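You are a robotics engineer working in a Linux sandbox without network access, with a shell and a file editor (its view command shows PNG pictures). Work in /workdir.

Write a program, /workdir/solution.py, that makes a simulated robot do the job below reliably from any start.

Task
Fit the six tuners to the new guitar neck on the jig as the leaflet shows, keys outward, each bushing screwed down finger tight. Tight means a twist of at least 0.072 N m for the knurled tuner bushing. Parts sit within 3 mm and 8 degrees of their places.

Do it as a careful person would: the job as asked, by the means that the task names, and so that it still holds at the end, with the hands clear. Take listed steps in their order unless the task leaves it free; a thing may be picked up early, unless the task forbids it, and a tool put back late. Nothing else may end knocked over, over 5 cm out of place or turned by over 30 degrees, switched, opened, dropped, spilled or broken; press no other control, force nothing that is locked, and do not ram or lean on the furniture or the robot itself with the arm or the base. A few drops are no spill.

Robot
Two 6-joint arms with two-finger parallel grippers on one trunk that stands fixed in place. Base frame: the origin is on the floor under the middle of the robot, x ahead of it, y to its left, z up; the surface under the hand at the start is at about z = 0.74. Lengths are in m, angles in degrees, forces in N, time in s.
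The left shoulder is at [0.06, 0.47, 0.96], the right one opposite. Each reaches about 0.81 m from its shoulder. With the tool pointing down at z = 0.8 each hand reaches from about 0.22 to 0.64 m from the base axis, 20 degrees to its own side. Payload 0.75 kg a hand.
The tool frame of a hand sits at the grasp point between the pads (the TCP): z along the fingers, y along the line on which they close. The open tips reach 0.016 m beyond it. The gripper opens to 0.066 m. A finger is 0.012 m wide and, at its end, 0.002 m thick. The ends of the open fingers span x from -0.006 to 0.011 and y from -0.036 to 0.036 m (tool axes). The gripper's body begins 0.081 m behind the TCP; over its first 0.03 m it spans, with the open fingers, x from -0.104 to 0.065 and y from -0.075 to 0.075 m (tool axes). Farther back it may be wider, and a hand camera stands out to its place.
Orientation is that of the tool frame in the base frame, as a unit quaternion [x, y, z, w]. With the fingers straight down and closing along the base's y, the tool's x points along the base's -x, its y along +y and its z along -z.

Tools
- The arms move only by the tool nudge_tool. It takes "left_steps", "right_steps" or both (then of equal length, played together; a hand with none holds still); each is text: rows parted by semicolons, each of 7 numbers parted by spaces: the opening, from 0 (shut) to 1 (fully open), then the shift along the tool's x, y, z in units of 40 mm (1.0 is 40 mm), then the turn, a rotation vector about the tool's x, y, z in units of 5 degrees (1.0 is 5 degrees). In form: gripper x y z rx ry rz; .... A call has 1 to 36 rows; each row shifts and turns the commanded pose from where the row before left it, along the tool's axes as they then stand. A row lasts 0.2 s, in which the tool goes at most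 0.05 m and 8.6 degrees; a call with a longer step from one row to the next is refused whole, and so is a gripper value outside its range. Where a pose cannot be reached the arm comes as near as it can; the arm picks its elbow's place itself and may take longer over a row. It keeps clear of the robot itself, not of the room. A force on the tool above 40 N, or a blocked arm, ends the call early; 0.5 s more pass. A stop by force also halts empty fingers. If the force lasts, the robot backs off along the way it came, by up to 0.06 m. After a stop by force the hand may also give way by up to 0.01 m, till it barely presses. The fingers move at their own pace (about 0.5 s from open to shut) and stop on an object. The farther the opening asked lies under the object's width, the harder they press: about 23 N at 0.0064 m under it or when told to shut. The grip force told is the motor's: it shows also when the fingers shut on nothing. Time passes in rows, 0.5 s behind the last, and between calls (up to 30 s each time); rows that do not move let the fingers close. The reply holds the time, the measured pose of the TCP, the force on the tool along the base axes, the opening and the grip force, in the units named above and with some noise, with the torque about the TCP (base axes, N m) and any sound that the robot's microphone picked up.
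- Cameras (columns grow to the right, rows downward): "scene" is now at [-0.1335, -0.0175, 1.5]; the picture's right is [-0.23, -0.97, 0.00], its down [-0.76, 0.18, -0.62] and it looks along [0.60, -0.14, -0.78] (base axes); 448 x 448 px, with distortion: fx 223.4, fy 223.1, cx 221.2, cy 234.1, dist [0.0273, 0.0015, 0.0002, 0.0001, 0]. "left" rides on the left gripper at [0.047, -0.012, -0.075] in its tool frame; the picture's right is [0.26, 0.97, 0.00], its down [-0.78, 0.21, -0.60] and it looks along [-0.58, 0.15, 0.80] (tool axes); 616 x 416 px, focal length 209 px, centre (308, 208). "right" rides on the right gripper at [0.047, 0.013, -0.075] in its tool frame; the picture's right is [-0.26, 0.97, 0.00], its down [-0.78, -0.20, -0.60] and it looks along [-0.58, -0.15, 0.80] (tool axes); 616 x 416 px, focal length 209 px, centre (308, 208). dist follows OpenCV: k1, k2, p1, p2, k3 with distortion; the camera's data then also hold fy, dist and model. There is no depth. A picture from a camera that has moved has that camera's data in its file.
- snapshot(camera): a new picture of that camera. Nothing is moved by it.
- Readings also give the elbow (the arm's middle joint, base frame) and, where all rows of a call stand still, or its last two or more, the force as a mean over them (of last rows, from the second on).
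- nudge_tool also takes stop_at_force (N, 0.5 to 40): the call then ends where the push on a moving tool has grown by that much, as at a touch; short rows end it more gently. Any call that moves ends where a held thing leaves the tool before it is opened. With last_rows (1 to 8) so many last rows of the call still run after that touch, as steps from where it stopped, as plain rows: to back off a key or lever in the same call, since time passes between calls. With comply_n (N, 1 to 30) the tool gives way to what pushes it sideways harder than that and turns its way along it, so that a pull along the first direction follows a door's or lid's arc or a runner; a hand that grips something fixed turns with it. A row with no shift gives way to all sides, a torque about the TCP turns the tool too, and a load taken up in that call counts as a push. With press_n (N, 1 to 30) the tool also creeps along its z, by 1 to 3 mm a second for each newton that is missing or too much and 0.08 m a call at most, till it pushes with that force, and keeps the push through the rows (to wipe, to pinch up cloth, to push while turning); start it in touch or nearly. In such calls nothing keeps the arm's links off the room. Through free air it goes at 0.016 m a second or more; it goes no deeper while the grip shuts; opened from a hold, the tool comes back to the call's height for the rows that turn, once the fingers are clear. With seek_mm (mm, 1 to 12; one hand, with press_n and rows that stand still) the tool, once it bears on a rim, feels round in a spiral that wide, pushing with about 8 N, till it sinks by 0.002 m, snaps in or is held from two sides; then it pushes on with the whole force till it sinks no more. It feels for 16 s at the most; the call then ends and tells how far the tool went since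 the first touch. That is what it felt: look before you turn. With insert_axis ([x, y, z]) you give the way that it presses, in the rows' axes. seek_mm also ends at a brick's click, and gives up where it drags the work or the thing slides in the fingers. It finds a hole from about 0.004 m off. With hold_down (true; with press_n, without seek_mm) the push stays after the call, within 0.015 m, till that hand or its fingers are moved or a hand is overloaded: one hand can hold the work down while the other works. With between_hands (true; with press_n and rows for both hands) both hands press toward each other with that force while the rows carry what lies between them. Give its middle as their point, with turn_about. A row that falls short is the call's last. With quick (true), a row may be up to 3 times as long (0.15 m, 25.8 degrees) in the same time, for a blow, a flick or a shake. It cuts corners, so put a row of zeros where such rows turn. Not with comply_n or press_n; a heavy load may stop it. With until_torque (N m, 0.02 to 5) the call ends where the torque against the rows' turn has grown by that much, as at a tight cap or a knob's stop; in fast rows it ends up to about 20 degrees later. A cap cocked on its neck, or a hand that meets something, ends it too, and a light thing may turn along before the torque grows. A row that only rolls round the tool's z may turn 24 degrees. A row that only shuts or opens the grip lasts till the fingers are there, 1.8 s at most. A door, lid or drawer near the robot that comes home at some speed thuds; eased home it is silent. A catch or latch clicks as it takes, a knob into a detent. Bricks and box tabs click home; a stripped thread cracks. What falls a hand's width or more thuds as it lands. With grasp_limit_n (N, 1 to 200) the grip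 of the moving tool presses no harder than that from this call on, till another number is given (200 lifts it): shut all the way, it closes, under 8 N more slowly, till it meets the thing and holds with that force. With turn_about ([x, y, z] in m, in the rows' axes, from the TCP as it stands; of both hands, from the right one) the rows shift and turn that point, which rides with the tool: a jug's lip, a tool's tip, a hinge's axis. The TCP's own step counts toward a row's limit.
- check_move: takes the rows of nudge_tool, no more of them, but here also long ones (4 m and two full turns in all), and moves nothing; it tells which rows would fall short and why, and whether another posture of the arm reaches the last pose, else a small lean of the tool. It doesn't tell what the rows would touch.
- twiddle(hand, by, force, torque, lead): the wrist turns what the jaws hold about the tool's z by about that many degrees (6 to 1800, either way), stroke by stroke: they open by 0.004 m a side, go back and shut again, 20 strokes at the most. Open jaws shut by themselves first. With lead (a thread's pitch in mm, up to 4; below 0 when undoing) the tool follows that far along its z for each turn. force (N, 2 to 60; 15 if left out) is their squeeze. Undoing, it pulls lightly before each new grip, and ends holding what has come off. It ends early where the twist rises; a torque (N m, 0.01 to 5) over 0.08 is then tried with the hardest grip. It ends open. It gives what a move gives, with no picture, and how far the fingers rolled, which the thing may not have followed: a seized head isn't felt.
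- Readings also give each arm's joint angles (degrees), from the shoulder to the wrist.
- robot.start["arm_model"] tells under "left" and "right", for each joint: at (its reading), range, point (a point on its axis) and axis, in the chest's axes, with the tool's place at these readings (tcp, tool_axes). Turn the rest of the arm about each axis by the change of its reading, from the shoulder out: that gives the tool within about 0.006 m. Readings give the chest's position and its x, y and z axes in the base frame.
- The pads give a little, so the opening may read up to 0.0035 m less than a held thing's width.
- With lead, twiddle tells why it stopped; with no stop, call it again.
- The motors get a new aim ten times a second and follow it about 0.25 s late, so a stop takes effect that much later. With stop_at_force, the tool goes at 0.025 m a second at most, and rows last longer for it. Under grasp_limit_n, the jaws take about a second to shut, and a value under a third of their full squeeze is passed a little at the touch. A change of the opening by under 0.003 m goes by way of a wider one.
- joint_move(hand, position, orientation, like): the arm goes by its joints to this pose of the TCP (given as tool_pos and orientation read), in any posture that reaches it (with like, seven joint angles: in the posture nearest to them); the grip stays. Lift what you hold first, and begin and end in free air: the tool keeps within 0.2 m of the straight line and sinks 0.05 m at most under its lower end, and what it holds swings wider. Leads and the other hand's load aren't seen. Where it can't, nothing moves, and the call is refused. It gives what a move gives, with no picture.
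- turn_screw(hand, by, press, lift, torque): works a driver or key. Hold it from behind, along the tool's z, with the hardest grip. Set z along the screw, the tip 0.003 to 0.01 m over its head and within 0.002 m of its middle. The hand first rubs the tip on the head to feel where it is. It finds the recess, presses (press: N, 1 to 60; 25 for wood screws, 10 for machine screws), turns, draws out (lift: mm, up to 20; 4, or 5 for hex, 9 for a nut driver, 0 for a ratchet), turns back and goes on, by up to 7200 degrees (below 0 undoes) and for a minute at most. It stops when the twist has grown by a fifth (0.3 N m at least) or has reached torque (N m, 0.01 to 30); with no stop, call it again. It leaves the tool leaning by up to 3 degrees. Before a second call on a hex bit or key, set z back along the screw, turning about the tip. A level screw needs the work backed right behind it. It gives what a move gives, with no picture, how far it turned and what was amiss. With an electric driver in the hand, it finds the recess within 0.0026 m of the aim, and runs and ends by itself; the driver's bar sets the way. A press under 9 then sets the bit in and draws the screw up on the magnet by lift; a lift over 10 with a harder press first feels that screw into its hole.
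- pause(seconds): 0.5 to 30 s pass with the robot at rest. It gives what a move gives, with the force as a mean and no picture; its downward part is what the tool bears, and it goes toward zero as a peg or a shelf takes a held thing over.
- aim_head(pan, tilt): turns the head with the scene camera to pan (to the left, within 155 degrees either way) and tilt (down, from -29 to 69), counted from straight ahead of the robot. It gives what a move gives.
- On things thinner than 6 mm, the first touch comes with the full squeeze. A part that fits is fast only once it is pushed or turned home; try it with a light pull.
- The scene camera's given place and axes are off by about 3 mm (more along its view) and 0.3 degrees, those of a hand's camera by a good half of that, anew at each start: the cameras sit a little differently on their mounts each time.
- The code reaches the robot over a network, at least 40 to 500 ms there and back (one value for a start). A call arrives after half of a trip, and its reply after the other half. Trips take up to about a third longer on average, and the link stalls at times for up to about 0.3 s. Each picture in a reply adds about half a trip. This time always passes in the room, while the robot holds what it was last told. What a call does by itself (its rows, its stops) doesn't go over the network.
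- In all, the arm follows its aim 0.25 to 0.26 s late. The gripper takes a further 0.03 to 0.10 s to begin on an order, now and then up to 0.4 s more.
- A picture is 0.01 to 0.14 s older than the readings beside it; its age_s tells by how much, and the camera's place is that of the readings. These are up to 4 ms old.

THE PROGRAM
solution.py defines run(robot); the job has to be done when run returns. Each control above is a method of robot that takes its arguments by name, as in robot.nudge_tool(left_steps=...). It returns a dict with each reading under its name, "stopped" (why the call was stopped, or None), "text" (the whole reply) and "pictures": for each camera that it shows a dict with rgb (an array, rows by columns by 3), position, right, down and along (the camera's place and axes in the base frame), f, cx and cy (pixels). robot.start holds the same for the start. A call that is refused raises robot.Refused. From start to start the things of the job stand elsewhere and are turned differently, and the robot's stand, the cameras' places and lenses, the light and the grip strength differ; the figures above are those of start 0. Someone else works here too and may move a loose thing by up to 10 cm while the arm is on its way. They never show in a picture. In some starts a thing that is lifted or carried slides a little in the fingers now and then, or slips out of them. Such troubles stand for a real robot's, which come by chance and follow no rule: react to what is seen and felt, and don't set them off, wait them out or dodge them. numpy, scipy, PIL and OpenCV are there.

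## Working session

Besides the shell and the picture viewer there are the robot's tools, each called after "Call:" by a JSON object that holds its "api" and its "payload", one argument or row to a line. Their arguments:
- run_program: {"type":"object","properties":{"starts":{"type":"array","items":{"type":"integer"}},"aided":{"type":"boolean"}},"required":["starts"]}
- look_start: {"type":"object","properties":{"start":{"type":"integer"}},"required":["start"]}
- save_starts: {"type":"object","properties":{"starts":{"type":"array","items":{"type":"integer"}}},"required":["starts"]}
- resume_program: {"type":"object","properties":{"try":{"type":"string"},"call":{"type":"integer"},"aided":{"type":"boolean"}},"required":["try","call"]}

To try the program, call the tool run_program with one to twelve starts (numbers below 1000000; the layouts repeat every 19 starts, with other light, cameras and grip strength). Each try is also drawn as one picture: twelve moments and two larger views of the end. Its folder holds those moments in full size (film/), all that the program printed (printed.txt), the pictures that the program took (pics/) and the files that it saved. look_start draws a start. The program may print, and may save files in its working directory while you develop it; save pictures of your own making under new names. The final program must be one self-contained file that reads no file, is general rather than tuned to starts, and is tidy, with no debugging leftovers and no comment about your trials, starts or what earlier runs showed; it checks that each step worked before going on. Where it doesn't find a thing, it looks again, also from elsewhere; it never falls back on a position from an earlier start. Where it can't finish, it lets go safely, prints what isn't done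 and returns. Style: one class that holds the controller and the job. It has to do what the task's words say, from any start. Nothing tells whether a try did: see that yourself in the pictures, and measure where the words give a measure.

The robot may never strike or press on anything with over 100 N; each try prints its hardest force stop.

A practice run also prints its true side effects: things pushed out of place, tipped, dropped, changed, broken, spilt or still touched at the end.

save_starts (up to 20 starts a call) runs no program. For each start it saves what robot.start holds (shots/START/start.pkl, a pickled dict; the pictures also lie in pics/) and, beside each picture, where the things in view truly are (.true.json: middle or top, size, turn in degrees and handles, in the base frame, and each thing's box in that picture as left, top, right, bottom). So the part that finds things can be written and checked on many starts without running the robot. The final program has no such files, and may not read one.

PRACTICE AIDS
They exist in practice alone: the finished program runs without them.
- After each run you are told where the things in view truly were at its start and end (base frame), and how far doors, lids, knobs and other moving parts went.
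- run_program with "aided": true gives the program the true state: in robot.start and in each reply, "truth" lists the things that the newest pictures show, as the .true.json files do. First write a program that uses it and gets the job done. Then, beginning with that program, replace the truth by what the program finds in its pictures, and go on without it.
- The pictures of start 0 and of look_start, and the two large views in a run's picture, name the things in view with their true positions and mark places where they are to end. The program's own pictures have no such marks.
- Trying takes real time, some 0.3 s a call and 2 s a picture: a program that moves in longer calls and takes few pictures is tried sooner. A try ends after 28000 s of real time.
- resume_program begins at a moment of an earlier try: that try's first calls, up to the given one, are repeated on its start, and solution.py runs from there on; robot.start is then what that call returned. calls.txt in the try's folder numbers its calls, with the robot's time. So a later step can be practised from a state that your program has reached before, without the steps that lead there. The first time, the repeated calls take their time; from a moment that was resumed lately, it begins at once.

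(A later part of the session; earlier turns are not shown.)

```bash
cd /workdir; cat src/c_vision.py src/d_sense.py
```

```text
# ---------------------------------------------------------------- pictures

def make_view(picture):
    """A picture with its camera's data and an empty mask of what is hidden in it."""
    axes = np.array([picture["right"], picture["down"], picture["along"]], float).T
    left, _, right = np.linalg.svd(axes)
    image = np.asarray(picture["rgb"], np.float32)
    return Record(image=image, pose=frame(left @ right, picture["position"]),
                  focal=picture["f"], centre=np.array([picture["cx"], picture["cy"]]) - 0.5,
                  hidden=np.zeros(image.shape[:2], np.uint8))


def project(view, points):
    local = (points - view.pose[:3, 3]) @ view.pose[:3, :3]
    return local[..., :2] * (view.focal / np.maximum(local[..., 2:], 1e-3)) + view.centre


def pixel_indices(view, poses, points):
    """Where the points of a shape fall in the flattened picture, for each of many poses."""
    lens = np.array([[view.focal, 0, view.centre[0] + 0.5, 0], [0, view.focal, view.centre[1] + 0.5, 0], [0, 0, 1, 0]])
    matrices = (lens @ inverse(view.pose) @ poses).astype(np.float32).swapaxes(0, 1)
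    column, row, depth = matrices @ np.c_[points, np.ones(len(points))].T.astype(np.float32)
    scale, (height, width) = 1 / np.maximum(depth, 1e-3), view.hidden.shape
    return np.clip(row * scale, 0, height - 1).astype(np.int32) * width + np.clip(column * scale, 0, width - 1).astype(np.int32)


def rays(view, pixels):
    flat = (np.asarray(pixels, float) - view.centre) / view.focal
    return np.concatenate([flat, np.ones(flat.shape[:-1] + (1,))], -1) @ view.pose[:3, :3].T


def on_level(view, pixels, height):
    """The points at a height that show at these pixels."""
    ray = rays(view, pixels)
    return view.pose[:3, 3] + ray * ((height - view.pose[2, 3]) / np.minimum(ray[..., 2], -1e-3))[..., None]


def sample(image, pixels):
    """The image's values at a two-dimensional array of pixel positions."""
    return cv2.remap(image, np.clip(pixels, -9, 9999).astype(np.float32), None, cv2.INTER_LINEAR,
                     borderMode=cv2.BORDER_REPLICATE)


def shows(view, pixels, hidden=None):
    hidden = view.hidden if hidden is None else hidden
    height, width = hidden.shape
    column, row = np.moveaxis(np.clip(pixels, 0, (width - 1, height - 1)).round().astype(int), -1, 0)
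    return (column > 1) & (column < width - 2) & (row > 1) & (row < height - 2) & (hidden[row, column] == 0)


def paint(canvas, view, blocks, pose, value=None, grow=0):
    """Fills the pixels that blocks cover, with a value or with their material."""
    eye, along = view.pose[:3, 3], view.pose[:3, 2]
    for item in blocks:
        corners = carry(pose, item.corners)
        depth = (corners - eye) @ along - 5 * MM
        if depth.min() < 0:
            near, far = lattice(np.flatnonzero(depth < 0), np.flatnonzero(depth >= 0)).T
            share = (depth[far] / (depth[far] - depth[near]))[:, None]
            corners = np.vstack([corners[depth >= 0], corners[far] + share * (corners[near] - corners[far])])
        if len(corners):
            hull = cv2.convexHull((project(view, corners) * 8).astype(np.int32))
            colour = int(item.stuff if value is None else value)
            cv2.fillConvexPoly(canvas, hull, colour, shift=3)
            if grow:
                cv2.polylines(canvas, [hull], True, colour, 2 * grow, shift=3)


def tones(image):
    """Log of red to green, of blue to green, and of brightness."""
    red, green, blue = np.moveaxis(np.log(image + 6), -1, 0)
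    return np.stack([red - green, blue - green, green], -1)


def find_edges(view, edges, pose, reach, hidden=None):
    """Seeks a shape's edges in a picture, up to a number of pixels from where a pose puts them.

    Gives for each edge point its place, how its pixel moves with it, how far off the
    edge was found, and how distinct that edge is.
    """
    points = carry(pose, edges.points)
    pixels = project(view, points)
    seen = shows(view, pixels, hidden)
    edges, points, pixels = some(edges, seen), points[seen], pixels[seen]
    if not len(points):
        return Record(points=points, rates=points, misses=np.zeros(0), strength=np.zeros(0), stuff=edges.stuff)
    moves = (project(view, points[:, None] + 1e-5 * np.eye(3)) - pixels[:, None]) / 1e-5
    along = unit(np.einsum("nk,nkp->np", edges.tangents @ pose[:3, :3].T, moves))
    across = along[:, ::-1] * (-1, 1)
    rates = np.einsum("nkp,np->nk", moves, across)
    flip = np.sign((rates * (edges.outward @ pose[:3, :3].T)).sum(1))[:, None]
    across, rates = across * flip, rates * flip
    offsets = np.arange(-reach - 1, reach + 1.01, 0.5)
    line = pixels[:, None] + offsets[:, None] * across[:, None]
    profile = sum(sample(view.image, line + k * along[:, None]) for k in (-0.8, 0, 0.8)) / 3
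    fall = profile[:, :-2] - profile[:, 2:]
    level = profile[:, 1:-1] + 12
    brighter = (fall / level).mean(2, keepdims=True)
    colour = np.linalg.norm(fall - brighter * level, axis=2) * 2
    change = np.hypot(fall.mean(2), colour)
    blend = CONTRAST[edges.stuff] * edges.border[:, None]
    change = np.where(blend.any(1)[:, None], np.einsum("nlc,nc->nl", fall, blend), change)
    offsets, inner = offsets[2:-2], change[:, 1:-1]
    peaks = (inner >= change[:, :-2]) & (inner >= change[:, 2:]) & (inner > 0)
    contrast = inner / np.sqrt(level[:, 1:-1].mean(2) * 100)
    best = np.where(peaks, np.sqrt(abs(contrast)) * np.exp(-0.5 * (offsets / reach) ** 2), 0).argmax(1)
    each = np.arange(len(best))
    before, peak, after = (change[each, best + k] for k in range(3))
    between = 0.25 * (before - after) / np.minimum(before - 2 * peak + after, -1e-6)
    return Record(points=points, rates=rates, misses=offsets[best] + np.clip(between, -0.25, 0.25),
                  strength=np.clip(contrast[each, best] * peaks[each, best] / 0.08 - 0.25, 0, 1), stuff=edges.stuff)


def edge_rows(found, pivot):
    """How the found edges' pixels move with a step of the shape about a pivot."""
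    return np.hstack([found.rates, np.cross(found.points - pivot, found.rates)])


def edge_weights(found, reach, worth=50):
    """Weights that favour distinct, near edges and count them as so many separate ones at most."""
    weights = found.strength / (1 + (found.misses / max(reach / 3, 0.45)) ** 2) ** 2
    return weights * min(1, worth / max(weights.sum(), 1)) / max(0.35, reach / 6) ** 2


def agreement(found):
    """The share of a shape's edge points that lie on an edge of the picture."""
    return float(np.mean(found.strength * np.exp(-0.5 * (found.misses / 0.7) ** 2))) if len(found.misses) else 0.0


def surface_points(body, generator, count=700):
    """Points over a shape and round it, as seen from above, with their materials."""
    points = generator.uniform(body.corners.min(0) - 0.03, body.corners.max(0) + 0.03, (count, 3)) * (1, 1, 0)
    eye = np.array([0, 0, 100.0])
    first, stuff = cast(body, eye, points)
    points[:, 2] = np.where(np.isfinite(first), (1 - first) * eye[2], body.corners[:, 2].max() / 2)
    for mark in body.patches:
        stuff[(points @ mark.normals[:-2].T < mark.offsets[:-2]).all(1)] = mark.stuff
    return points, stuff


def resemblance(shades, stuff):
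    """How much tones look like a material, be the picture dull or vivid."""
    scale = np.float32((8, 8, 1.8))
    colour, shades = scale * np.float32(COLOURS[stuff]), scale * shades
    vividness = np.clip(shades @ colour / (colour @ colour + 1e-6), 0.6, 1.3)
    return np.exp(-((shades - vividness[..., None] * colour) ** 2 @ np.ones(3, np.float32)))


def likeness(view, grey):
    """For each material, how well each pixel speaks for it; zero where hidden."""
    shades = tones(cv2.GaussianBlur(view.image, (0, 0), 0.8)) - np.float32(grey)
    maps = np.zeros((13,) + view.hidden.shape, np.float32)
    for stuff in (WOOD, FELT, BLACK, ROSEWOOD):
        maps[stuff] = resemblance(shades, stuff) - 0.2
    maps[TABLETOP] = 0.1 - maps.max(0)
    maps[:, view.hidden > 0] = maps[:, [0, -1]] = maps[:, :, [0, -1]] = 0
    return maps.reshape(13, -1)


def edge_maps(view):
    """For eight directions, how much an edge that runs that way stands out at each pixel."""
    shades = tones(cv2.GaussianBlur(view.image, (0, 0), 0.7) + 14) * np.float32((1.5, 1.5, 1))
    across, down = (cv2.Sobel(shades, -1, *order, scale=1 / 8) for order in ((1, 0), (0, 1)))
    wide, high, mixed = (product @ np.ones(3, np.float32) for product in (across ** 2, down ** 2, across * down))
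    strength = np.clip(np.sqrt(wide + high) / 0.04 - 0.3, 0, 1) * (view.hidden == 0)
    doubled = np.arctan2(-2 * mixed, high - wide)
    maps = [strength * np.maximum(np.cos(doubled - np.float32(k * np.pi / 4)), 0) ** 2 for k in range(8)]
    maps = np.array([cv2.GaussianBlur(m, (0, 0), 1) - cv2.blur(m, (15, 15)) for m in maps])
    maps[:, [0, -1]] = maps[:, :, [0, -1]] = 0
    return maps.reshape(8, -1)


def edge_directions(view, edges, pose):
    """Which of eight ways a shape's edges run in a picture."""
    run = project(view, carry(pose, edges.points + 1e-5 * edges.tangents)) - project(view, carry(pose, edges.points))
    return (np.arctan2(run[:, 1], run[:, 0]) * 8 / np.pi).round().astype(int) % 8


def hunt(view, maps, kinds, points, pivot, spread, generator):
    """The step about a pivot, within a covariance, that lays points where the maps of their kinds are highest."""
    root = np.linalg.cholesky(spread + 1e-12 * np.eye(6))

    def scores(draws):
        steps = draws @ root.T
        pixels = pixel_indices(view, frame(turn(steps[:, 3:]), pivot + steps[:, :3]), points - pivot)
        return maps[kinds, pixels].mean(1) - 0.001 * (draws ** 2).sum(1)

    draws = generator.normal(size=(2500, 6)) * 1.2
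    for jitter in (0.3, 0.2, 0.12, 0.08, 0.05, 0.03, 0.02, 0.01):
        best = draws[np.argsort(-scores(draws))[:30]]
        pairs = generator.integers(30, size=(3, 500))
        draws = best[pairs[0]] + 0.4 * (best[pairs[1]] - best[pairs[2]]) + generator.normal(size=(500, 6)) * jitter
        draws = np.vstack([best, draws])
    return root @ best[0]


def fit_shape(view, body, pose, spread, hidden, reaches, step=np.zeros(6)):
    """A shape's pose from its edges and from a prior with this covariance; then its covariance and its fit."""
    for reach in reaches:
        now = stepped(pose, step)
        found = find_edges(view, outline(body, carry(inverse(now), view.pose[:3, 3])), now, reach, hidden)
        rows = edge_rows(found, now[:3, 3])
        weighted = rows.T * edge_weights(found, reach)
        information = weighted @ rows
        gain = spread @ inverse(np.eye(6) + information @ spread)
        step = gain @ (weighted @ found.misses + information @ step)
    return stepped(pose, step), gain, agreement(found)


def looseness(shifts, twists, axes=np.eye(3), pivot=np.zeros(3)):
    """The covariance of a pose that may shift along three axes and twist about them at a pivot beside it."""
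    root = lever(-pivot) @ np.kron(np.eye(2), axes) * np.r_[np.multiply(shifts, MM), np.multiply(twists, DEG)]
    return root @ root.T


# ---------------------------------------------------------------- the robot and its job

class Mishap(Exception):
    """A step that went wrong."""


SLOTS = dict(left=slice(0, 52), right=slice(52, 104), jig=slice(104, 110), board=slice(110, 116), neck=slice(116, 122))
GOOD_FIT, PART_FIT = 0.42, 0.35
EASY_ROUTE, REGRASP = 2.6, 1.2
FIRST_SPREAD = np.diag(np.r_[ARM_SPREAD, ARM_SPREAD, [0] * 18] ** 2)


class TunerFitter:
    def __init__(self, robot):
        self.robot, self.reply = robot, robot.start
        self.generator = np.random.default_rng(0)
        self.state, self.spread = np.zeros(len(FIRST_SPREAD)), FIRST_SPREAD.copy()
        self.surfaces = {name: surface_points(SHAPES[name], self.generator) for name in LANDMARKS}
        self.origins, self.parts, self.arms, self.neck_laid = {}, [], {}, False
        for hand in HANDS:
            joints = read_joints(self.reply, hand)
            mount = inverse(forward(hand, joints)[0]) @ make_view(self.reply["pictures"][hand]).pose
            self.arms[hand] = Record(mount=mount, anchor=joints, aim=joints, bias=np.zeros(6), sure=False, arrivals=0,
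                                     opening=FULL_OPENING, held=None, parked=False, watching=False)

    # ------------------------------------------------------------ where things truly are

    def joints(self, hand):
        return read_joints(self.reply, hand)

    def tool_at(self, hand, joints):
        """The true pose of a tool at these readings, and its step per error of the arm."""
        errors = self.state[SLOTS[hand]].copy()
        errors[LOCAL_TERMS] *= nearness(joints, self.arms[hand].anchor)
        true, step, rates = error_model(hand, joints, errors)
        return stepped(forward(hand, true)[0], step), rates

    def tool(self, hand):
        return self.tool_at(hand, self.joints(hand))[0]

    def readings_for(self, hand, tool):
        """The joint readings at which a tool truly has this pose."""
        joints = backward(hand, tool)
        if np.isnan(joints).any():
            joints = backward(hand, shifted(tool, -0.03 * unit(tool[:3, 3] - SHOULDER[hand])))
        for _ in range(5):
            if not np.isfinite(joints).all():
                break
            joints = joints + np.linalg.solve(jacobian(hand, joints), step_to(self.tool_at(hand, joints)[0], tool))
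        return joints

    def pose(self, name):
        return stepped(self.origins[name], self.state[SLOTS[name]])

    def expect(self, name, pose, shift, twist, rise=0.0, rock=0.0):
        """Forgets where a landmark was and takes it to be at about this pose."""
        slot = SLOTS[name]
        self.origins[name], self.state[slot] = pose, 0
        self.spread[slot], self.spread[:, slot] = 0, 0
        self.doubt(name, shift, twist, rise, rock)

    def doubt(self, name, shift, twist, rise=0.0, rock=0.0):
        """Allows for a landmark having moved by about so much."""
        slot = SLOTS[name]
        self.spread[slot, slot] += np.diag(np.array([shift, shift, rise, rock, rock, twist]) ** 2)

    def jostle(self, shift):
        """Allows for the jig having been pushed a little, with all that lies on it."""
        pivot, steps = carry(self.pose("jig"), [0, 0.2, 0]), np.zeros((len(self.state), 6))
        for name in ("jig", "neck")[:1 + self.neck_laid]:
            steps[SLOTS[name]] = lever(self.pose(name)[:3, 3] - pivot)
        self.spread += steps @ np.diag([shift, shift, 0, 0, 0, shift / 0.35]) ** 2 @ steps.T

    # ------------------------------------------------------------ looking

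    def look(self, camera):
        """Takes a picture and learns from it where the camera and the landmarks are."""
        view = self.snapshot(camera)
        self.register(view)
        return view

    def snapshot(self, camera):
        view = make_view(self.robot.snapshot(camera=camera)["pictures"][camera])
        view.camera = camera
        if camera in HANDS:
            view.joints = backward(camera, view.pose @ inverse(self.arms[camera].mount))
            view.fingers, view.held = finger_shape(self.reply[camera + "_width"]), self.arms[camera].held
            self.locate(view)
            paint(view.hidden, view, view.fingers.blocks, view.tool, 1, grow=4)
        for hand in HANDS:
            if hand != camera:
                paint(view.hidden, view, *arm_blocks(hand, self.tool(hand), self.joints(hand)), 1, grow=4)
        return view

    def locate(self, view):
        """Sets a view's pose from the present estimate, with its steps per term of the estimate."""
        view.steps, view.mount_steps = np.zeros((2, 6, len(self.state)))
        if view.camera == "scene":
            return
        slot = SLOTS[view.camera]
        view.tool, rates = self.tool_at(view.camera, view.joints)
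        view.pose = view.tool @ stepped(self.arms[view.camera].mount, self.state[slot][MOUNT_TERMS])
        view.mount_steps[:, slot][:, MOUNT_TERMS] = np.kron(np.eye(2), view.tool[:3, :3])
        view.steps[:, slot] = lever(view.pose[:3, 3] - view.tool[:3, 3]) @ rates
        view.steps += view.mount_steps

    def landmark_steps(self, view, name):
        """How a landmark steps against a camera, about that camera, per term of the estimate."""
        steps = -view.steps
        steps[:, SLOTS[name]] += lever(view.pose[:3, 3] - self.pose(name)[:3, 3])
        return steps

    def cover(self, view, name):
        """The pixels in which other things hide a landmark."""
        hidden = view.hidden.copy()
        for part in self.parts:
            paint(hidden, view, SHAPES[part.kind].blocks, self.place_of(part), 1, grow=2)
        if name != "neck" and "neck" in self.origins:
            paint(hidden, view, SHAPES["neck"].blocks, self.pose("neck"), 1, grow=3)
        return hidden

    def register(self, view):
        """Updates the estimate from the fingers and the landmarks in a view."""
        self.drift(view.camera, view.joints)
        view.agreement = {}
        if not view.held:
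            self.state, self.spread = self.track(view, "fingers", self.state)[1:]
        for name in sorted(self.origins, key=lambda name: -self.showing(view, name)):
            if self.showing(view, name) > 0.03:
                self.register_landmark(view, name)
        self.locate(view)

    def register_landmark(self, view, name):
        """Fits the estimate to a landmark; if it is not where expected, allows for its having moved."""
        state, spread = self.state, self.spread.copy()
        view.cover = self.cover(view, name)
        best = self.track(view, name, self.match(view, name) if self.blur(view, name) > 2.5 else state)
        if best[0] is not None and best[0] < 0.65:
            self.doubt(name, 8 * MM, 1.5 * DEG)
            again = self.track(view, name, self.match(view, name))
            if again[0] is not None and again[0] > best[0] + 0.1:
                best = again
        if best[0] is not None:
            view.agreement[name] = best[0]
        self.state, self.spread = best[1:] if view.agreement.get(name, 0) > GOOD_FIT else (state, spread)

    def track(self, view, name, guess):
        """How well the edges of a landmark or the fingers can be fitted, and the estimate that follows."""
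        before, self.state = self.state, guess
        for reach in (5, 3, 2, 2):
            self.locate(view)
            if name == "fingers":
                body, pose, hidden, steps = view.fingers, view.tool, 0 * view.hidden, -view.mount_steps
            else:
                body, pose, hidden, steps = SHAPES[name], self.pose(name), view.cover, self.landmark_steps(view, name)
            eye = view.pose[:3, 3]
            found = find_edges(view, outline(body, carry(inverse(pose), eye)), pose, reach, hidden)
            rows = edge_rows(found, eye)
            weighted = rows.T * edge_weights(found, reach)
            information = weighted @ rows
            gain = self.spread @ steps.T @ inverse(np.eye(6) + information @ steps @ self.spread @ steps.T)
            self.state = before + gain @ (weighted @ found.misses + information @ steps @ (self.state - before))
        after, self.state = self.state, before
        spread = self.spread - gain @ information @ steps @ self.spread
        return agreement(found) if len(found.misses) >= 20 else None, after, (spread + spread.T) / 2

    def match(self, view, name):
        """An estimate, within its doubt, that lays a landmark on its colours and its edges."""
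        self.locate(view)
        pose, eye, steps = self.pose(name), view.pose[:3, 3], self.landmark_steps(view, name)
        edges = outline(SHAPES[name], carry(inverse(pose), eye))
        surface, stuff = self.surfaces[name]
        points = carry(pose, np.vstack([edges.points, surface]))
        kinds = np.r_[edge_directions(view, edges, pose), 8 + stuff]
        pixels = project(view, points)
        chosen = np.flatnonzero((abs(pixels - view.centre) < view.centre + 20).all(1))
        chosen = self.generator.permutation(chosen)[:600]
        doubt = steps @ self.spread @ steps.T + 1e-12 * np.eye(6)
        step = hunt(view, self.maps(view), kinds[chosen], points[chosen], eye, doubt, self.generator)
        return self.state + self.spread @ steps.T @ np.linalg.solve(doubt, step)

    def drift(self, hand, joints):
        """Lets the local part of an arm's errors fade as the arm leaves the posture of its last picture."""
        kept = nearness(joints, self.arms[hand].anchor)
        terms = np.arange(len(self.state))[SLOTS[hand]][LOCAL_TERMS]
        self.state[terms] *= kept
        self.spread[terms] *= kept
        self.spread[:, terms] *= kept
        self.spread[terms, terms] += (1.02 - kept ** 2) * ARM_SPREAD[LOCAL_TERMS] ** 2
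        self.arms[hand].anchor = joints

    def showing(self, view, name):
        """The share of a landmark's edges that lie in a view."""
        self.locate(view)
        return shows(view, project(view, carry(self.pose(name), SHAPES[name].points))).mean()

    def blur(self, view, name):
        """By how many pixels a landmark may lie off its expected place in a view."""
        self.locate(view)
        points = carry(self.pose(name), self.generator.permutation(SHAPES[name].points))
        arms = points[shows(view, project(view, points))] - view.pose[:3, 3]
        steps = self.landmark_steps(view, name)
        spread = steps @ self.spread @ steps.T
        angles = [np.trace(lever(arm)[:3] @ spread @ lever(arm)[:3].T) / (arm @ arm) for arm in arms[:12]]
        return view.focal * np.sqrt(np.mean(angles)) if angles else 0

    def grey(self, view):
        """The tones of the bare table in a view."""
        pixels = project(view, lattice(np.arange(0.3, 0.65, 0.008), np.arange(-0.5, 0.5, 0.008), [TABLE]))
        shades = tones(sample(view.image, pixels[shows(view, pixels)][None])[0])
        middle = np.array([0, 0, np.median(shades[:, 2])])
        for width in (0.2, 0.12, 0.08, 0.06):
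            weights = np.exp(-0.5 * (((shades - middle) / (width, width, 0.5)) ** 2).sum(1)) + 1e-9
            middle = weights @ shades / weights.sum()
        return middle

    def maps(self, view):
        """A view's maps of edges in eight directions, followed by those of the materials."""
        if not hasattr(view, "maps"):
            view.maps = np.vstack([2 * edge_maps(view), likeness(view, self.grey(view))])
        return view.maps

    def seek_landmark(self, view, name, guess, shift, twist):
        """Searches a scene view widely for a landmark that lies level."""
        surface, stuff = self.surfaces[name]
        points = carry(guess, surface)
        pivot, spread = points.mean(0), np.diag([*shift, 0, 0, 0, twist]) ** 2
        step = hunt(view, self.maps(view), 8 + stuff, points, pivot, spread, self.generator)
        self.expect(name, shifted(swung(guess, step[3:], pivot), step[:3]), 12 * MM, 3 * DEG)
        view.cover = view.hidden
        fit, self.state, _ = self.track(view, name, self.match(view, name))
        self.expect(name, self.pose(name), 8 * MM, 0.8 * DEG)
        return fit or 0

    def find_landmarks(self):
        view = self.snapshot("scene")
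        view.agreement = {}
        for name, middle in (("board", (0.45, 0.2, TABLE)), ("jig", (0.55, -0.2, TABLE)), ("neck", (0.4, 0.1, TABLE + NECK_REST * MM))):
            view.agreement[name] = self.seek_landmark(view, name, frame(origin=middle), (0.07, 0.11), 7 * DEG)
        self.stand = self.pose("neck")
        return view
```

```bash
cd /workdir; cat src/e_move.py src/f_parts.py src/g_plan.py src/h_job.py
```

```text
    # ------------------------------------------------------------ moving

    def order(self, control, **arguments):
        try:
            self.reply = getattr(self.robot, control)(**arguments)
        except self.robot.Refused as refusal:
            raise Mishap(f"the robot refused a move: {refusal}") from refusal
        return self.reply

    def play(self, hand, commands, opening=None, **options):
        """Sends commanded postures as rows, and tells whether they were played to their end."""
        arm = self.arms[hand]
        if opening is not None:
            arm.opening = min(opening, FULL_OPENING)
        poses = np.array([forward(hand, joints)[0] for joints in [arm.aim, *commands]])
        rows = [" ".join(f"{value:.6f}" for value in (arm.opening / FULL_OPENING, *step[:3, 3] / ROW_SHIFT,
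                                                      *turn_vector(step[:3, :3]) / ROW_TURN))
                for step in inverse(poses[:-1]) @ poses[1:]]
        for first in range(0, len(rows), MOST_ROWS):
            reply = self.order("nudge_tool", **{hand + "_steps": ";".join(rows[first:first + MOST_ROWS])}, **options)
            if reply["stopped"] or "short" in reply["text"]:
                self.lose_aim(hand)
                return False
        arm.aim = commands[-1]
        return True

    def lose_aim(self, hand):
        """Guesses the command after a call that has changed it in its own way."""
        arm, joints = self.arms[hand], self.joints(hand)
        arm.aim, arm.sure = joints - slack(hand, joints)[0] - arm.bias, False

    def command(self, hand, joints):
        """Commands a posture by a joint move, which is more exact than rows and makes the command known."""
        if not np.isfinite(joints).all():
            raise Mishap("a pose is out of reach")
        pose = forward(hand, joints)[0]
        self.order("joint_move", hand=hand, position=pose[:3, 3].tolist(), orientation=quaternion(pose[:3, :3]).tolist(),
                   like=np.insert(joints * JOINT_SIGNS[hand] / DEG, 2, 0).tolist())
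        self.arms[hand].aim, self.arms[hand].sure = joints, True
        if self.reply["stopped"]:
            self.lose_aim(hand)

    def jump(self, hand, joints):
        self.command(hand, joints - slack(hand, joints)[0] - self.arms[hand].bias)

    def follow(self, hand, postures, **options):
        """Moves through postures, commanding beyond each by what sag and friction take away."""
        if not np.isfinite(postures).all():
            raise Mishap("a pose is out of reach")
        arm, last, commands = self.arms[hand], self.joints(hand), []
        sag, friction = slack(hand, last)
        lead = (arm.aim - last + sag + arm.bias) / friction
        for joints in postures:
            lead = np.clip(lead + (joints - last) / (0.05 * DEG), -1, 1)
            sag, friction = slack(hand, joints)
            commands += in_rows(hand, (commands or [arm.aim])[-1], joints - sag - arm.bias + lead * friction)
            last = joints
        return self.play(hand, commands, **options)

    def line(self, hand, start, goal, pace):
        """The postures along a straight line between two tool poses, a pace apart."""
        step = step_to(start, goal)
        count = int(max(np.linalg.norm(step[:3]) / pace, np.linalg.norm(step[3:]) / (6 * DEG))) + 1
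        return [self.readings_for(hand, stepped(start, step * (k + 1) / count)) for k in range(count)]

    def glide(self, hand, goal, pace=20 * MM, **options):
        return self.follow(hand, self.line(hand, self.tool(hand), goal, pace), **options)

    def rise(self, hand, height):
        tool = self.tool(hand)
        return self.glide(hand, shifted(tool, height * upward(tool)))

    def grip(self, hand, opening, **options):
        """Moves the fingers alone and waits for them."""
        return self.play(hand, [self.arms[hand].aim] * 2, opening, **options)

    def arrive(self, hand, goal, via=None, **options):
        """Comes down on a pose with every joint running against its friction, and learns from the miss."""
        arm, joints = self.arms[hand], self.readings_for(hand, goal)
        way = self.readings_for(hand, shifted(goal, 7 * MM * upward(goal))) - joints
        sag, friction = slack(hand, joints)
        way, lead = np.copysign(np.maximum(abs(way), 0.2 * DEG), way), np.copysign(friction, way)
        if via is None:
            self.jump(hand, joints + way + lead)
        else:
            self.follow(hand, via + [joints + way], **options)
        self.jump(hand, joints - lead)
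        miss = self.tool(hand)[:3, 3] - goal[:3, 3]
        arm.arrivals += 1
        gain = max(0.9 / arm.arrivals, 0.4) * arm.sure
        arm.bias[:3] += np.clip(gain * np.linalg.solve(jacobian(hand, joints)[:3, :3], miss), -0.6 * DEG, 0.6 * DEG)
        arm.bias = np.clip(arm.bias, -1.5 * DEG, 1.5 * DEG)
        return miss

    def settle(self, hand, goal, tolerance):
        """Arrives at a pose again and again, till it is met closely enough."""
        for attempt in range(5):
            if np.linalg.norm(self.arrive(hand, goal) * (1, 1, 0.4)) < tolerance * (1 + attempt / 4):
                break

    def sink(self, hand, depth):
        """Lowers the command from where the tool is, so that it presses lightly on what it meets."""
        tool = self.tool(hand)
        lower = self.readings_for(hand, shifted(tool, -depth * upward(tool)))
        self.command(hand, self.arms[hand].aim + lower - self.joints(hand))

    def lowest(self, hand, tool):
        """The height of the lowest point of a hand and of what it holds."""
        held, corners = self.arms[hand].held, [GRIPPERS[hand].corners, finger_shape(self.arms[hand].opening).corners]
        if held:
            corners.append(carry(held.grip, SHAPES[held.kind].corners))
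        return carry(tool, np.vstack(corners))[:, 2].min()

    def aloft(self, hand, tool):
        """A tool pose raised, if need be, above everything on the table."""
        return shifted(tool, max(SAFE_HEIGHT - self.lowest(hand, tool), 0) * UP)

    def travel(self, hand, goal, opening=None):
        """Goes up, across and down to a tool pose; the other arm makes way first."""
        other = HANDS[hand == "left"]
        if not self.arms[other].parked and not self.arms[other].watching:
            self.park(other)
        self.arms[hand].parked, self.arms[hand].watching, self.arms[hand].arrivals = False, False, 0
        self.cross(hand, goal, opening)

    def cross(self, hand, goal, opening=None):
        held = self.arms[hand].held
        for _ in range(3):
            if not self.arms[hand].sure:
                self.glide(hand, self.aloft(hand, self.tool(hand)))
                self.jump(hand, self.joints(hand))
            start = self.tool(hand)
            up, over = self.aloft(hand, start), self.aloft(hand, goal)
            postures = self.line(hand, start, up, 30 * MM)
            for joints in in_rows(hand, postures[-1], self.readings_for(hand, over), 0.85):
                tool = self.tool_at(hand, joints)[0]
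                lift = max(SAFE_HEIGHT - self.lowest(hand, tool), 0) / distance(tool[:2, 3], SHOULDER[hand][:2])
                postures.append(joints - [0, lift, 0, 0, 0, 0])
            if self.follow(hand, postures + self.line(hand, over, goal, 20 * MM), opening=opening):
                return
            if held:
                self.check_hold(hand)
        raise Mishap("the way is blocked")

    def park(self, hand):
        self.cross(hand, frame(leaning(0, 0), SHOULDER[hand] + PARKING))
        self.arms[hand].parked, self.arms[hand].watching = True, False

    def check_hold(self, hand):
        """Makes sure that the fingers still hold something."""
        if self.reply[hand + "_width"] < 0.4 * PINCH_WIDTH[self.arms[hand].held.kind]:
            raise Mishap(f"the {self.arms[hand].held.kind} has slipped out")

    # ------------------------------------------------------------ the small parts

    def place_of(self, part):
        """Where a part is now, be it loose, held or fitted."""
        for hand, arm in self.arms.items():
            if arm.held is part:
                return self.tool(hand) @ part.grip
        return part.pose if part.seat is None else self.seat_pose(part.kind, part.seat)

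    def seat_pose(self, kind, seat):
        """Where a tuner or a bushing belongs."""
        x, y = POCKETS[seat]
        return self.pose("jig") @ frame(about(2, np.pi * (x < 0)), np.array([x, y, JIG_TOP + SEAT_HEIGHT[kind]]) * MM)

    def neck_seat(self):
        return self.pose("jig") @ frame(origin=np.array([0, POCKETS[0][1], NECK_REST]) * MM)

    def screen(self, view, part):
        """The pixels in which the fingers or nearer parts hide a part."""
        hidden, eye = view.hidden.copy(), view.pose[:3, 3]
        for other in self.parts:
            if other is not part and distance(self.place_of(other)[:3, 3], eye) < distance(self.place_of(part)[:3, 3], eye):
                paint(hidden, view, SHAPES[other.kind].blocks, self.place_of(other), 1, grow=1)
        return hidden

    def match_part(self, view, kind, pose, spread, hidden):
        """The pose of a part, within a covariance, that fits a view best; its covariance and its fit."""
        body = SHAPES[kind]
        edges = outline(body, carry(inverse(pose), view.pose[:3, 3]))
        step = hunt(view, self.maps(view), edge_directions(view, edges, pose), carry(pose, edges.points),
                    pose[:3, 3], spread, self.generator)
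        return max((fit_shape(view, body, pose, spread, hidden, reaches, start)
                    for start, reaches in ((step, (3, 2, 2)), (0 * step, (5, 3, 2, 2)))), key=lambda result: result[2])

    def refit(self, view, part):
        """Measures a lying part anew, and tells how well it fits."""
        level = tilt(part.pose) < 4 * DEG or tilt(part.pose) > 176 * DEG
        spread = looseness((2, 2, 0.7), (0.5, 0.5, 4) if level else (3, 3, 4))
        pose, _, fit = self.match_part(view, part.kind, part.pose, spread, self.screen(view, part))
        if fit > PART_FIT:
            part.pose = pose
        return fit

    def measure_grip(self, hand, view, doubt):
        """Measures how a part sits in the fingers, which hold its axis between them."""
        part = self.arms[hand].held
        pinch, axis = carry(part.grip, PINCH_POINT[part.kind]), part.grip[:3, 2]
        flat = unit(axis * (1, 0, 1))
        grip = shifted(swung(part.grip, np.cross(axis, flat), pinch), (0, -pinch[1], 0))
        pose = view.tool @ grip
        axes = view.tool[:3, :3] @ np.c_[np.cross((0, 1, 0), flat), (0, 1, 0), flat]
        spread = looseness((doubt, 0.25, doubt), (1, 2.5 * doubt, 2.5 * doubt), axes, pose[:3, :3] @ PINCH_POINT[part.kind])
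        hidden = np.zeros_like(view.hidden)
        paint(hidden, view, view.fingers.blocks, view.tool, 1, grow=1)
        pose, _, fit = self.match_part(view, part.kind, pose, spread, hidden)
        if fit > PART_FIT:
            part.grip = inverse(view.tool) @ pose
        return fit

    # ------------------------------------------------------------ planning

    def terrain(self, without=None):
        """A map of the heights of all that stands on the table, a millimetre to a cell."""
        things = [(SHAPES[name], self.pose(name)) for name in LANDMARKS if without != name] + [(SHAPES["stand"], self.stand)]
        things += [(SHAPES[part.kind], self.place_of(part)) for part in self.parts if part is not without]
        things.append((SHAPES["leaflet"], self.pose("jig")))
        heights = np.full(MAP_SIZE, TABLE, np.float32)
        for corners in sorted((carry(pose, item.corners) for body, pose in things for item in body.blocks),
                              key=lambda corners: corners[:, 2].max()):
            cv2.fillConvexPoly(heights, cv2.convexHull(cells(corners)[:, ::-1].copy()), float(corners[:, 2].max()))
        return cv2.dilate(heights, np.ones((4, 4)))

    def rough_readings(self, hand, tools):
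        errors = self.state[SLOTS[hand]]
        return backward(hand, shifted(tools, -errors[FRAME_TERMS][:3])) - errors[:6]

    def strain(self, hand, tools):
        """How awkward tool poses are for an arm; endless where it cannot take them."""
        costs = np.full(tools.shape[:-2], np.inf)
        lean = np.pi - tilt(tools)
        likely = lean < 62 * DEG
        joints = self.rough_readings(hand, tools[likely])
        room = np.minimum(leeway(joints), leeway(self.rough_readings(hand, shifted(tools[likely], 0.05 * UP))))
        awkward = (0.5 * (lean[likely] / (45 * DEG)) ** 2 + np.exp(-room / (4 * DEG))
                   + 2 * np.exp(-(joints[:, 2] - 37 * DEG) / (10 * DEG)) + 0.15 * (joints[:, 5] / np.pi * 2) ** 2
                   + 0.5 * np.maximum(tools[likely][:, 2, 0], 0) + 4 * tools[likely][:, 2, 1] ** 2)
        costs[likely] = np.where((room > 0) & (abs(tools[likely][:, 2, 1]) < 0.45), awkward, np.inf)
        return costs

    def tightness(self, hand, tools, opening, terrain):
        """How near tool poses bring a hand to the terrain; endless where it would touch."""
        points, margins = hand_points(hand, opening)
        costs = np.zeros(len(tools))
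        for first in range(0, len(tools), 200):
            places = carry(tools[first:first + 200], points)
            gaps = (places[..., 2] - terrain[tuple(np.moveaxis(cells(places), -1, 0))] - margins).min(1)
            costs[first:first + 200] = np.where(gaps > -0.3 * MM, 0.7 * np.exp(-abs(gaps) / (3 * MM)), np.inf)
        return costs

    def ease(self, kind, pose, grasps, terrain=None):
        """For each hand and grasp, the cost of its best turn at a part's pose, and which turn that is."""
        tools = pose @ grasps
        costs = np.array([self.strain(hand, tools) for hand in HANDS])
        for hand, row in zip(HANDS, costs):
            able = np.isfinite(row)
            if terrain is not None and able.any():
                row[able] += self.tightness(hand, tools[able], PINCH_WIDTH[kind] + GRIP_MARGIN, terrain)
        return costs.min(2), costs.argmin(2)

    def clear_spots(self, terrain):
        """Level places on and round the board with nothing near them, those in easy reach first."""
        size = np.ones((2 * 40 + 1,) * 2)
        level = cv2.dilate(terrain, size) - cv2.erode(terrain, size) < 0.5 * MM
        spots = carry(self.pose("board"), lattice(np.arange(-0.15, 0.17, 0.01), np.arange(-0.25, 0.2, 0.01), [0]))
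        spots[:, 2] = terrain[tuple(cells(spots).T)]
        spots = spots[level[tuple(cells(spots).T)] & (spots[:, 2] < TABLE + (BOARD_TOP + 1) * MM)]
        chosen = []
        for score in (lambda spot: max(distance(spot[:2], SHOULDER[hand][:2]) for hand in HANDS),
                      lambda spot: abs(distance(spot[:2], SHOULDER["left"][:2]) - 0.43)):
            apart = (spot for spot in sorted(spots, key=score) if all(distance(spot, other) > 0.05 for other in chosen))
            for spot in islice(apart, 3):
                chosen.append(spot)
        return chosen

    def stops(self, part, terrain):
        """Where a part can be left on the way: for each stop its pose at rest, then others from which it drops into that."""
        rests, now = [np.eye(3)], self.place_of(part) if part.pose is None else part.pose
        if tilt(now) > 60 * DEG:
            rests += [now[:3, :3]] + [about(1, 90 * DEG)] * (part.kind == "bushing")
        stops = []
        for rest in rests:
            slants = [np.eye(3)]
            if tilt(now) > 60 * DEG and part.kind == "tuner" and rest[2, 2] == 1:
                slants += [about(axis, angle * DEG) for axis in (0, 1) for angle in (-20, 20)]
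            if part.kind == "bushing" and abs(rest[2, 2]) < 0.01:
                slants += [about(1, angle * DEG) for angle in (-15, 15)]
            turns = np.arange(1 if part.kind == "bushing" and abs(rest[2, 2]) > 0.9 else 24) * 15 * DEG
            poses = grounded(part.kind, frame(about(2, turns)[:, None] @ rest @ np.array(slants)))
            stops += [stop for spot in self.clear_spots(terrain) for stop in shifted(poses, spot)]
        return stops

    def route(self, part, goal, holder=None, direct=False):
        """The first leg of the easiest way to bring a part to its goal: hand, grasp, and where to set it down."""
        kind, terrain = part.kind, self.terrain(part)
        grasps, extra = GRASPS[kind].poses, GRASPS[kind].costs
        if holder:
            own = frame(about(2, np.arange(grasps.shape[1]) * 15 * DEG)) @ inverse(part.grip)
            grasps, extra = np.vstack([grasps, own[None]]), np.r_[extra, -REGRASP / 2]
            first, turns = np.full((2, len(grasps)), np.inf), np.zeros((2, len(grasps)), int)
            first[HANDS.index(holder), -1], terrain = 0, terrain - 1.5 * MM
        else:
            first, turns = self.ease(kind, part.pose, grasps, terrain)

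        def tables(stop, terrain=None):
            costs = np.array([self.ease(kind, pose, grasps, terrain)[0].ravel() for pose in stop])
            return np.minimum(costs[0], costs.min(0) + SLANT), costs[0]

        stops, checked, extra, first = [goal[None]], {0}, np.tile(extra, 2), first.ravel()
        both = [tables(stops[0], terrain)]
        if (first + both[0][0] + extra).min() > EASY_ROUTE and not direct:
            stops += self.stops(part, terrain)
            both += [tables(stop) for stop in stops[1:]]
        put, take = np.swapaxes(both, 0, 1)
        while True:
            remaining = np.r_[0, np.full(len(stops) - 1, np.inf)]
            for _ in range(4):
                onward = (put + remaining[:, None]).min(0) + extra
                remaining[1:] = (take[1:] + onward).min(1) + REGRASP
            if not np.isfinite((first + onward).min()):
                return None
            lead = np.argmin(first + onward)
            way = [np.argmin(put[:, lead] + remaining)]
            while way[-1] and len(way) < 5:
                way.append(np.argmin(put[:, np.argmin(take[way[-1]] + onward)] + remaining))
            if checked.issuperset(way):
                break
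            for stop in set(way) - checked:
                put[stop], take[stop] = tables(stops[stop], terrain)
                checked.add(stop)
        (side, index), stop = divmod(lead, len(grasps)), stops[way[0]]
        costs, there = np.array([self.ease(kind, pose, grasps[index:index + 1], terrain) for pose in stop])[:, :, side, 0].T
        slant = np.argmin(costs + SLANT * (np.arange(len(stop)) > 0))
        return Record(hand=HANDS[side], grasp=grasps[index, turns[side, index]], legs=len(way), rest=stop[0],
                      tool=stop[slant] @ grasps[index, int(there[slant])], cost=(first + onward).min())

    def stroke_arc(self, part):
        """The hand and the tool poses, in a bushing's seat, of the easiest clockwise stroke on it."""
        terrain, seat, choices = self.terrain(part), self.seat_pose("bushing", part.seat), []
        headings = np.arange(0, -540, -ARC_STEP / DEG) * DEG
        for lean in np.array([0, 12, 22, 30, 37, 43, 48, 53, -12, -22, -30, -37]) * DEG:
            aside = np.full(len(headings), np.clip(lean / (8 * DEG), -3.8, 3.8))
            depth = (2.4 - (5 - abs(aside)) * abs(np.sin(lean))) / np.cos(lean)
            arc = pinch("bushing", headings, lean, aside, depth)
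            for hand in HANDS:
                costs = self.strain(hand, seat @ arc)
                able = np.isfinite(costs)
                costs[able] += self.tightness(hand, seat @ arc[able], PINCH_WIDTH["bushing"] + GRIP_MARGIN, terrain)
                for steps in (30, 24, 18, 14, 11, 8, 6, 4, 3, 2):
                    worst = np.lib.stride_tricks.sliding_window_view(costs, steps + 1).max(1)
                    choices.append((worst.min() + 14 / steps, hand, arc[worst.argmin():][:steps + 1]))
        cost, hand, arc = min(choices, key=lambda choice: choice[0])
        if not np.isfinite(cost):
            raise Mishap("there is no room to turn a bushing")
        return hand, arc

    def vantage(self, hand, target, reach, sight=-UP, heading=None):
        """The easiest tool pose from which a hand's camera sees a point from a distance, about along a sight line."""
        spot = carry(self.arms[hand].mount, reach * unit(np.array([0, -0.55, 1])))
        headings, leans = lattice(np.arange(-180, 180, 15) * DEG, np.arange(-30, 61, 10) * DEG).T
        tools = frame(leaning(headings, leans), target) @ frame(origin=-spot)
        lines = unit(target - carry(tools, self.arms[hand].mount[:3, 3]))
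        costs = self.strain(hand, tools) + 8 * (1 - lines @ unit(sight))
        if heading is not None:
            costs += 2 * (1 - np.cos(headings - heading))
        able = np.isfinite(costs)
        costs[able] += self.tightness(hand, shifted(tools[able], -12 * MM * UP), self.arms[hand].opening, self.terrain(self.arms[hand].held))
        return tools[costs.argmin()] if np.isfinite(costs.min()) else None

    def look_at(self, hand, target, reach, sight=-UP, heading=None):
        tool = self.vantage(hand, target, reach, sight, heading)
        if tool is None:
            return None
        self.travel(hand, tool, FULL_OPENING)
        return self.look(hand)

    # ------------------------------------------------------------ the job

    def get_bearings(self):
        """Finds the jig, the board and the neck, and calibrates both arms on them."""
        for hand in HANDS:
            self.jump(hand, backward(hand, frame(leaning(0, 0), SHOULDER[hand] + PARKING)))
            self.arms[hand].parked = True
        self.find_landmarks()
        views = []
        for hand, name, spot, reach, heading in (
                ("right", "jig", (-70, 130), 0.36, 0), ("right", "jig", (0, 215), 0.2, 50), ("right", "neck", (0, -230), 0.26, -30),
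                ("right", "board", (-70, -100), 0.24, 70),
                ("left", "board", (0, -60), 0.38, 0), ("left", "jig", (0, 215), 0.24, -50), ("left", "board", (90, -10), 0.26, 0),
                ("left", "board", (0, 90), 0.26, 60), ("left", "board", (-100, 20), 0.26, 0), ("left", "board", (-30, -90), 0.26, -70)):
            view = self.look_at(hand, carry(self.pose(name), np.r_[spot, 10] * MM), reach, heading=heading * DEG)
            views += [view] if view else []
        return views

    def pick(self, hand, part, grasp):
        """Takes a part from where it lies and measures how it sits in the fingers."""
        arm, width = self.arms[hand], PINCH_WIDTH[part.kind]
        self.grip(hand, width + GRIP_MARGIN)
        self.settle(hand, shifted(part.pose @ grasp, 9 * MM * UP), 0.9 * MM)
        self.sink(hand, self.tool(hand)[2, 3] - (part.pose @ grasp)[2, 3] - 0.8 * MM)
        self.grip(hand, 0)
        part.grip = inverse(self.tool(hand)) @ part.pose
        part.width, part.seat, arm.held = width, None, part
        self.rise(hand, 22 * MM)
        self.check_hold(hand)
        self.measure_grip(hand, self.look(hand), 2)

    def release(self, hand):
        part = self.arms[hand].held
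        part.pose, self.arms[hand].held = self.place_of(part), None
        self.grip(hand, part.width + GRIP_MARGIN)
        self.rise(hand, 30 * MM)

    def fetch(self, part, goal):
        """Brings a part into a hand that can take it to its goal, setting it down on the way as needed."""
        while True:
            leg = self.route(part, goal)
            tool = part.pose @ leg.grasp
            self.travel(leg.hand, shifted(tool, 25 * MM * (UP - tool[:3, 2])), FULL_OPENING)
            self.refit(self.look(leg.hand), part)
            self.pick(leg.hand, part, leg.grasp)
            leg = self.route(part, goal, leg.hand)
            if leg.final:
                return leg
            self.travel(leg.hand, shifted(leg.tool, 12 * MM * UP))
            self.measure_grip(leg.hand, self.look(leg.hand), 1)
            self.arrive(leg.hand, shifted(leg.pose @ inverse(part.grip), 4 * MM * UP))
            self.sink(leg.hand, self.place_of(part)[2, 3] - leg.pose[2, 3] + 2 * MM)
            self.release(leg.hand)
            part.pose = leg.pose
```

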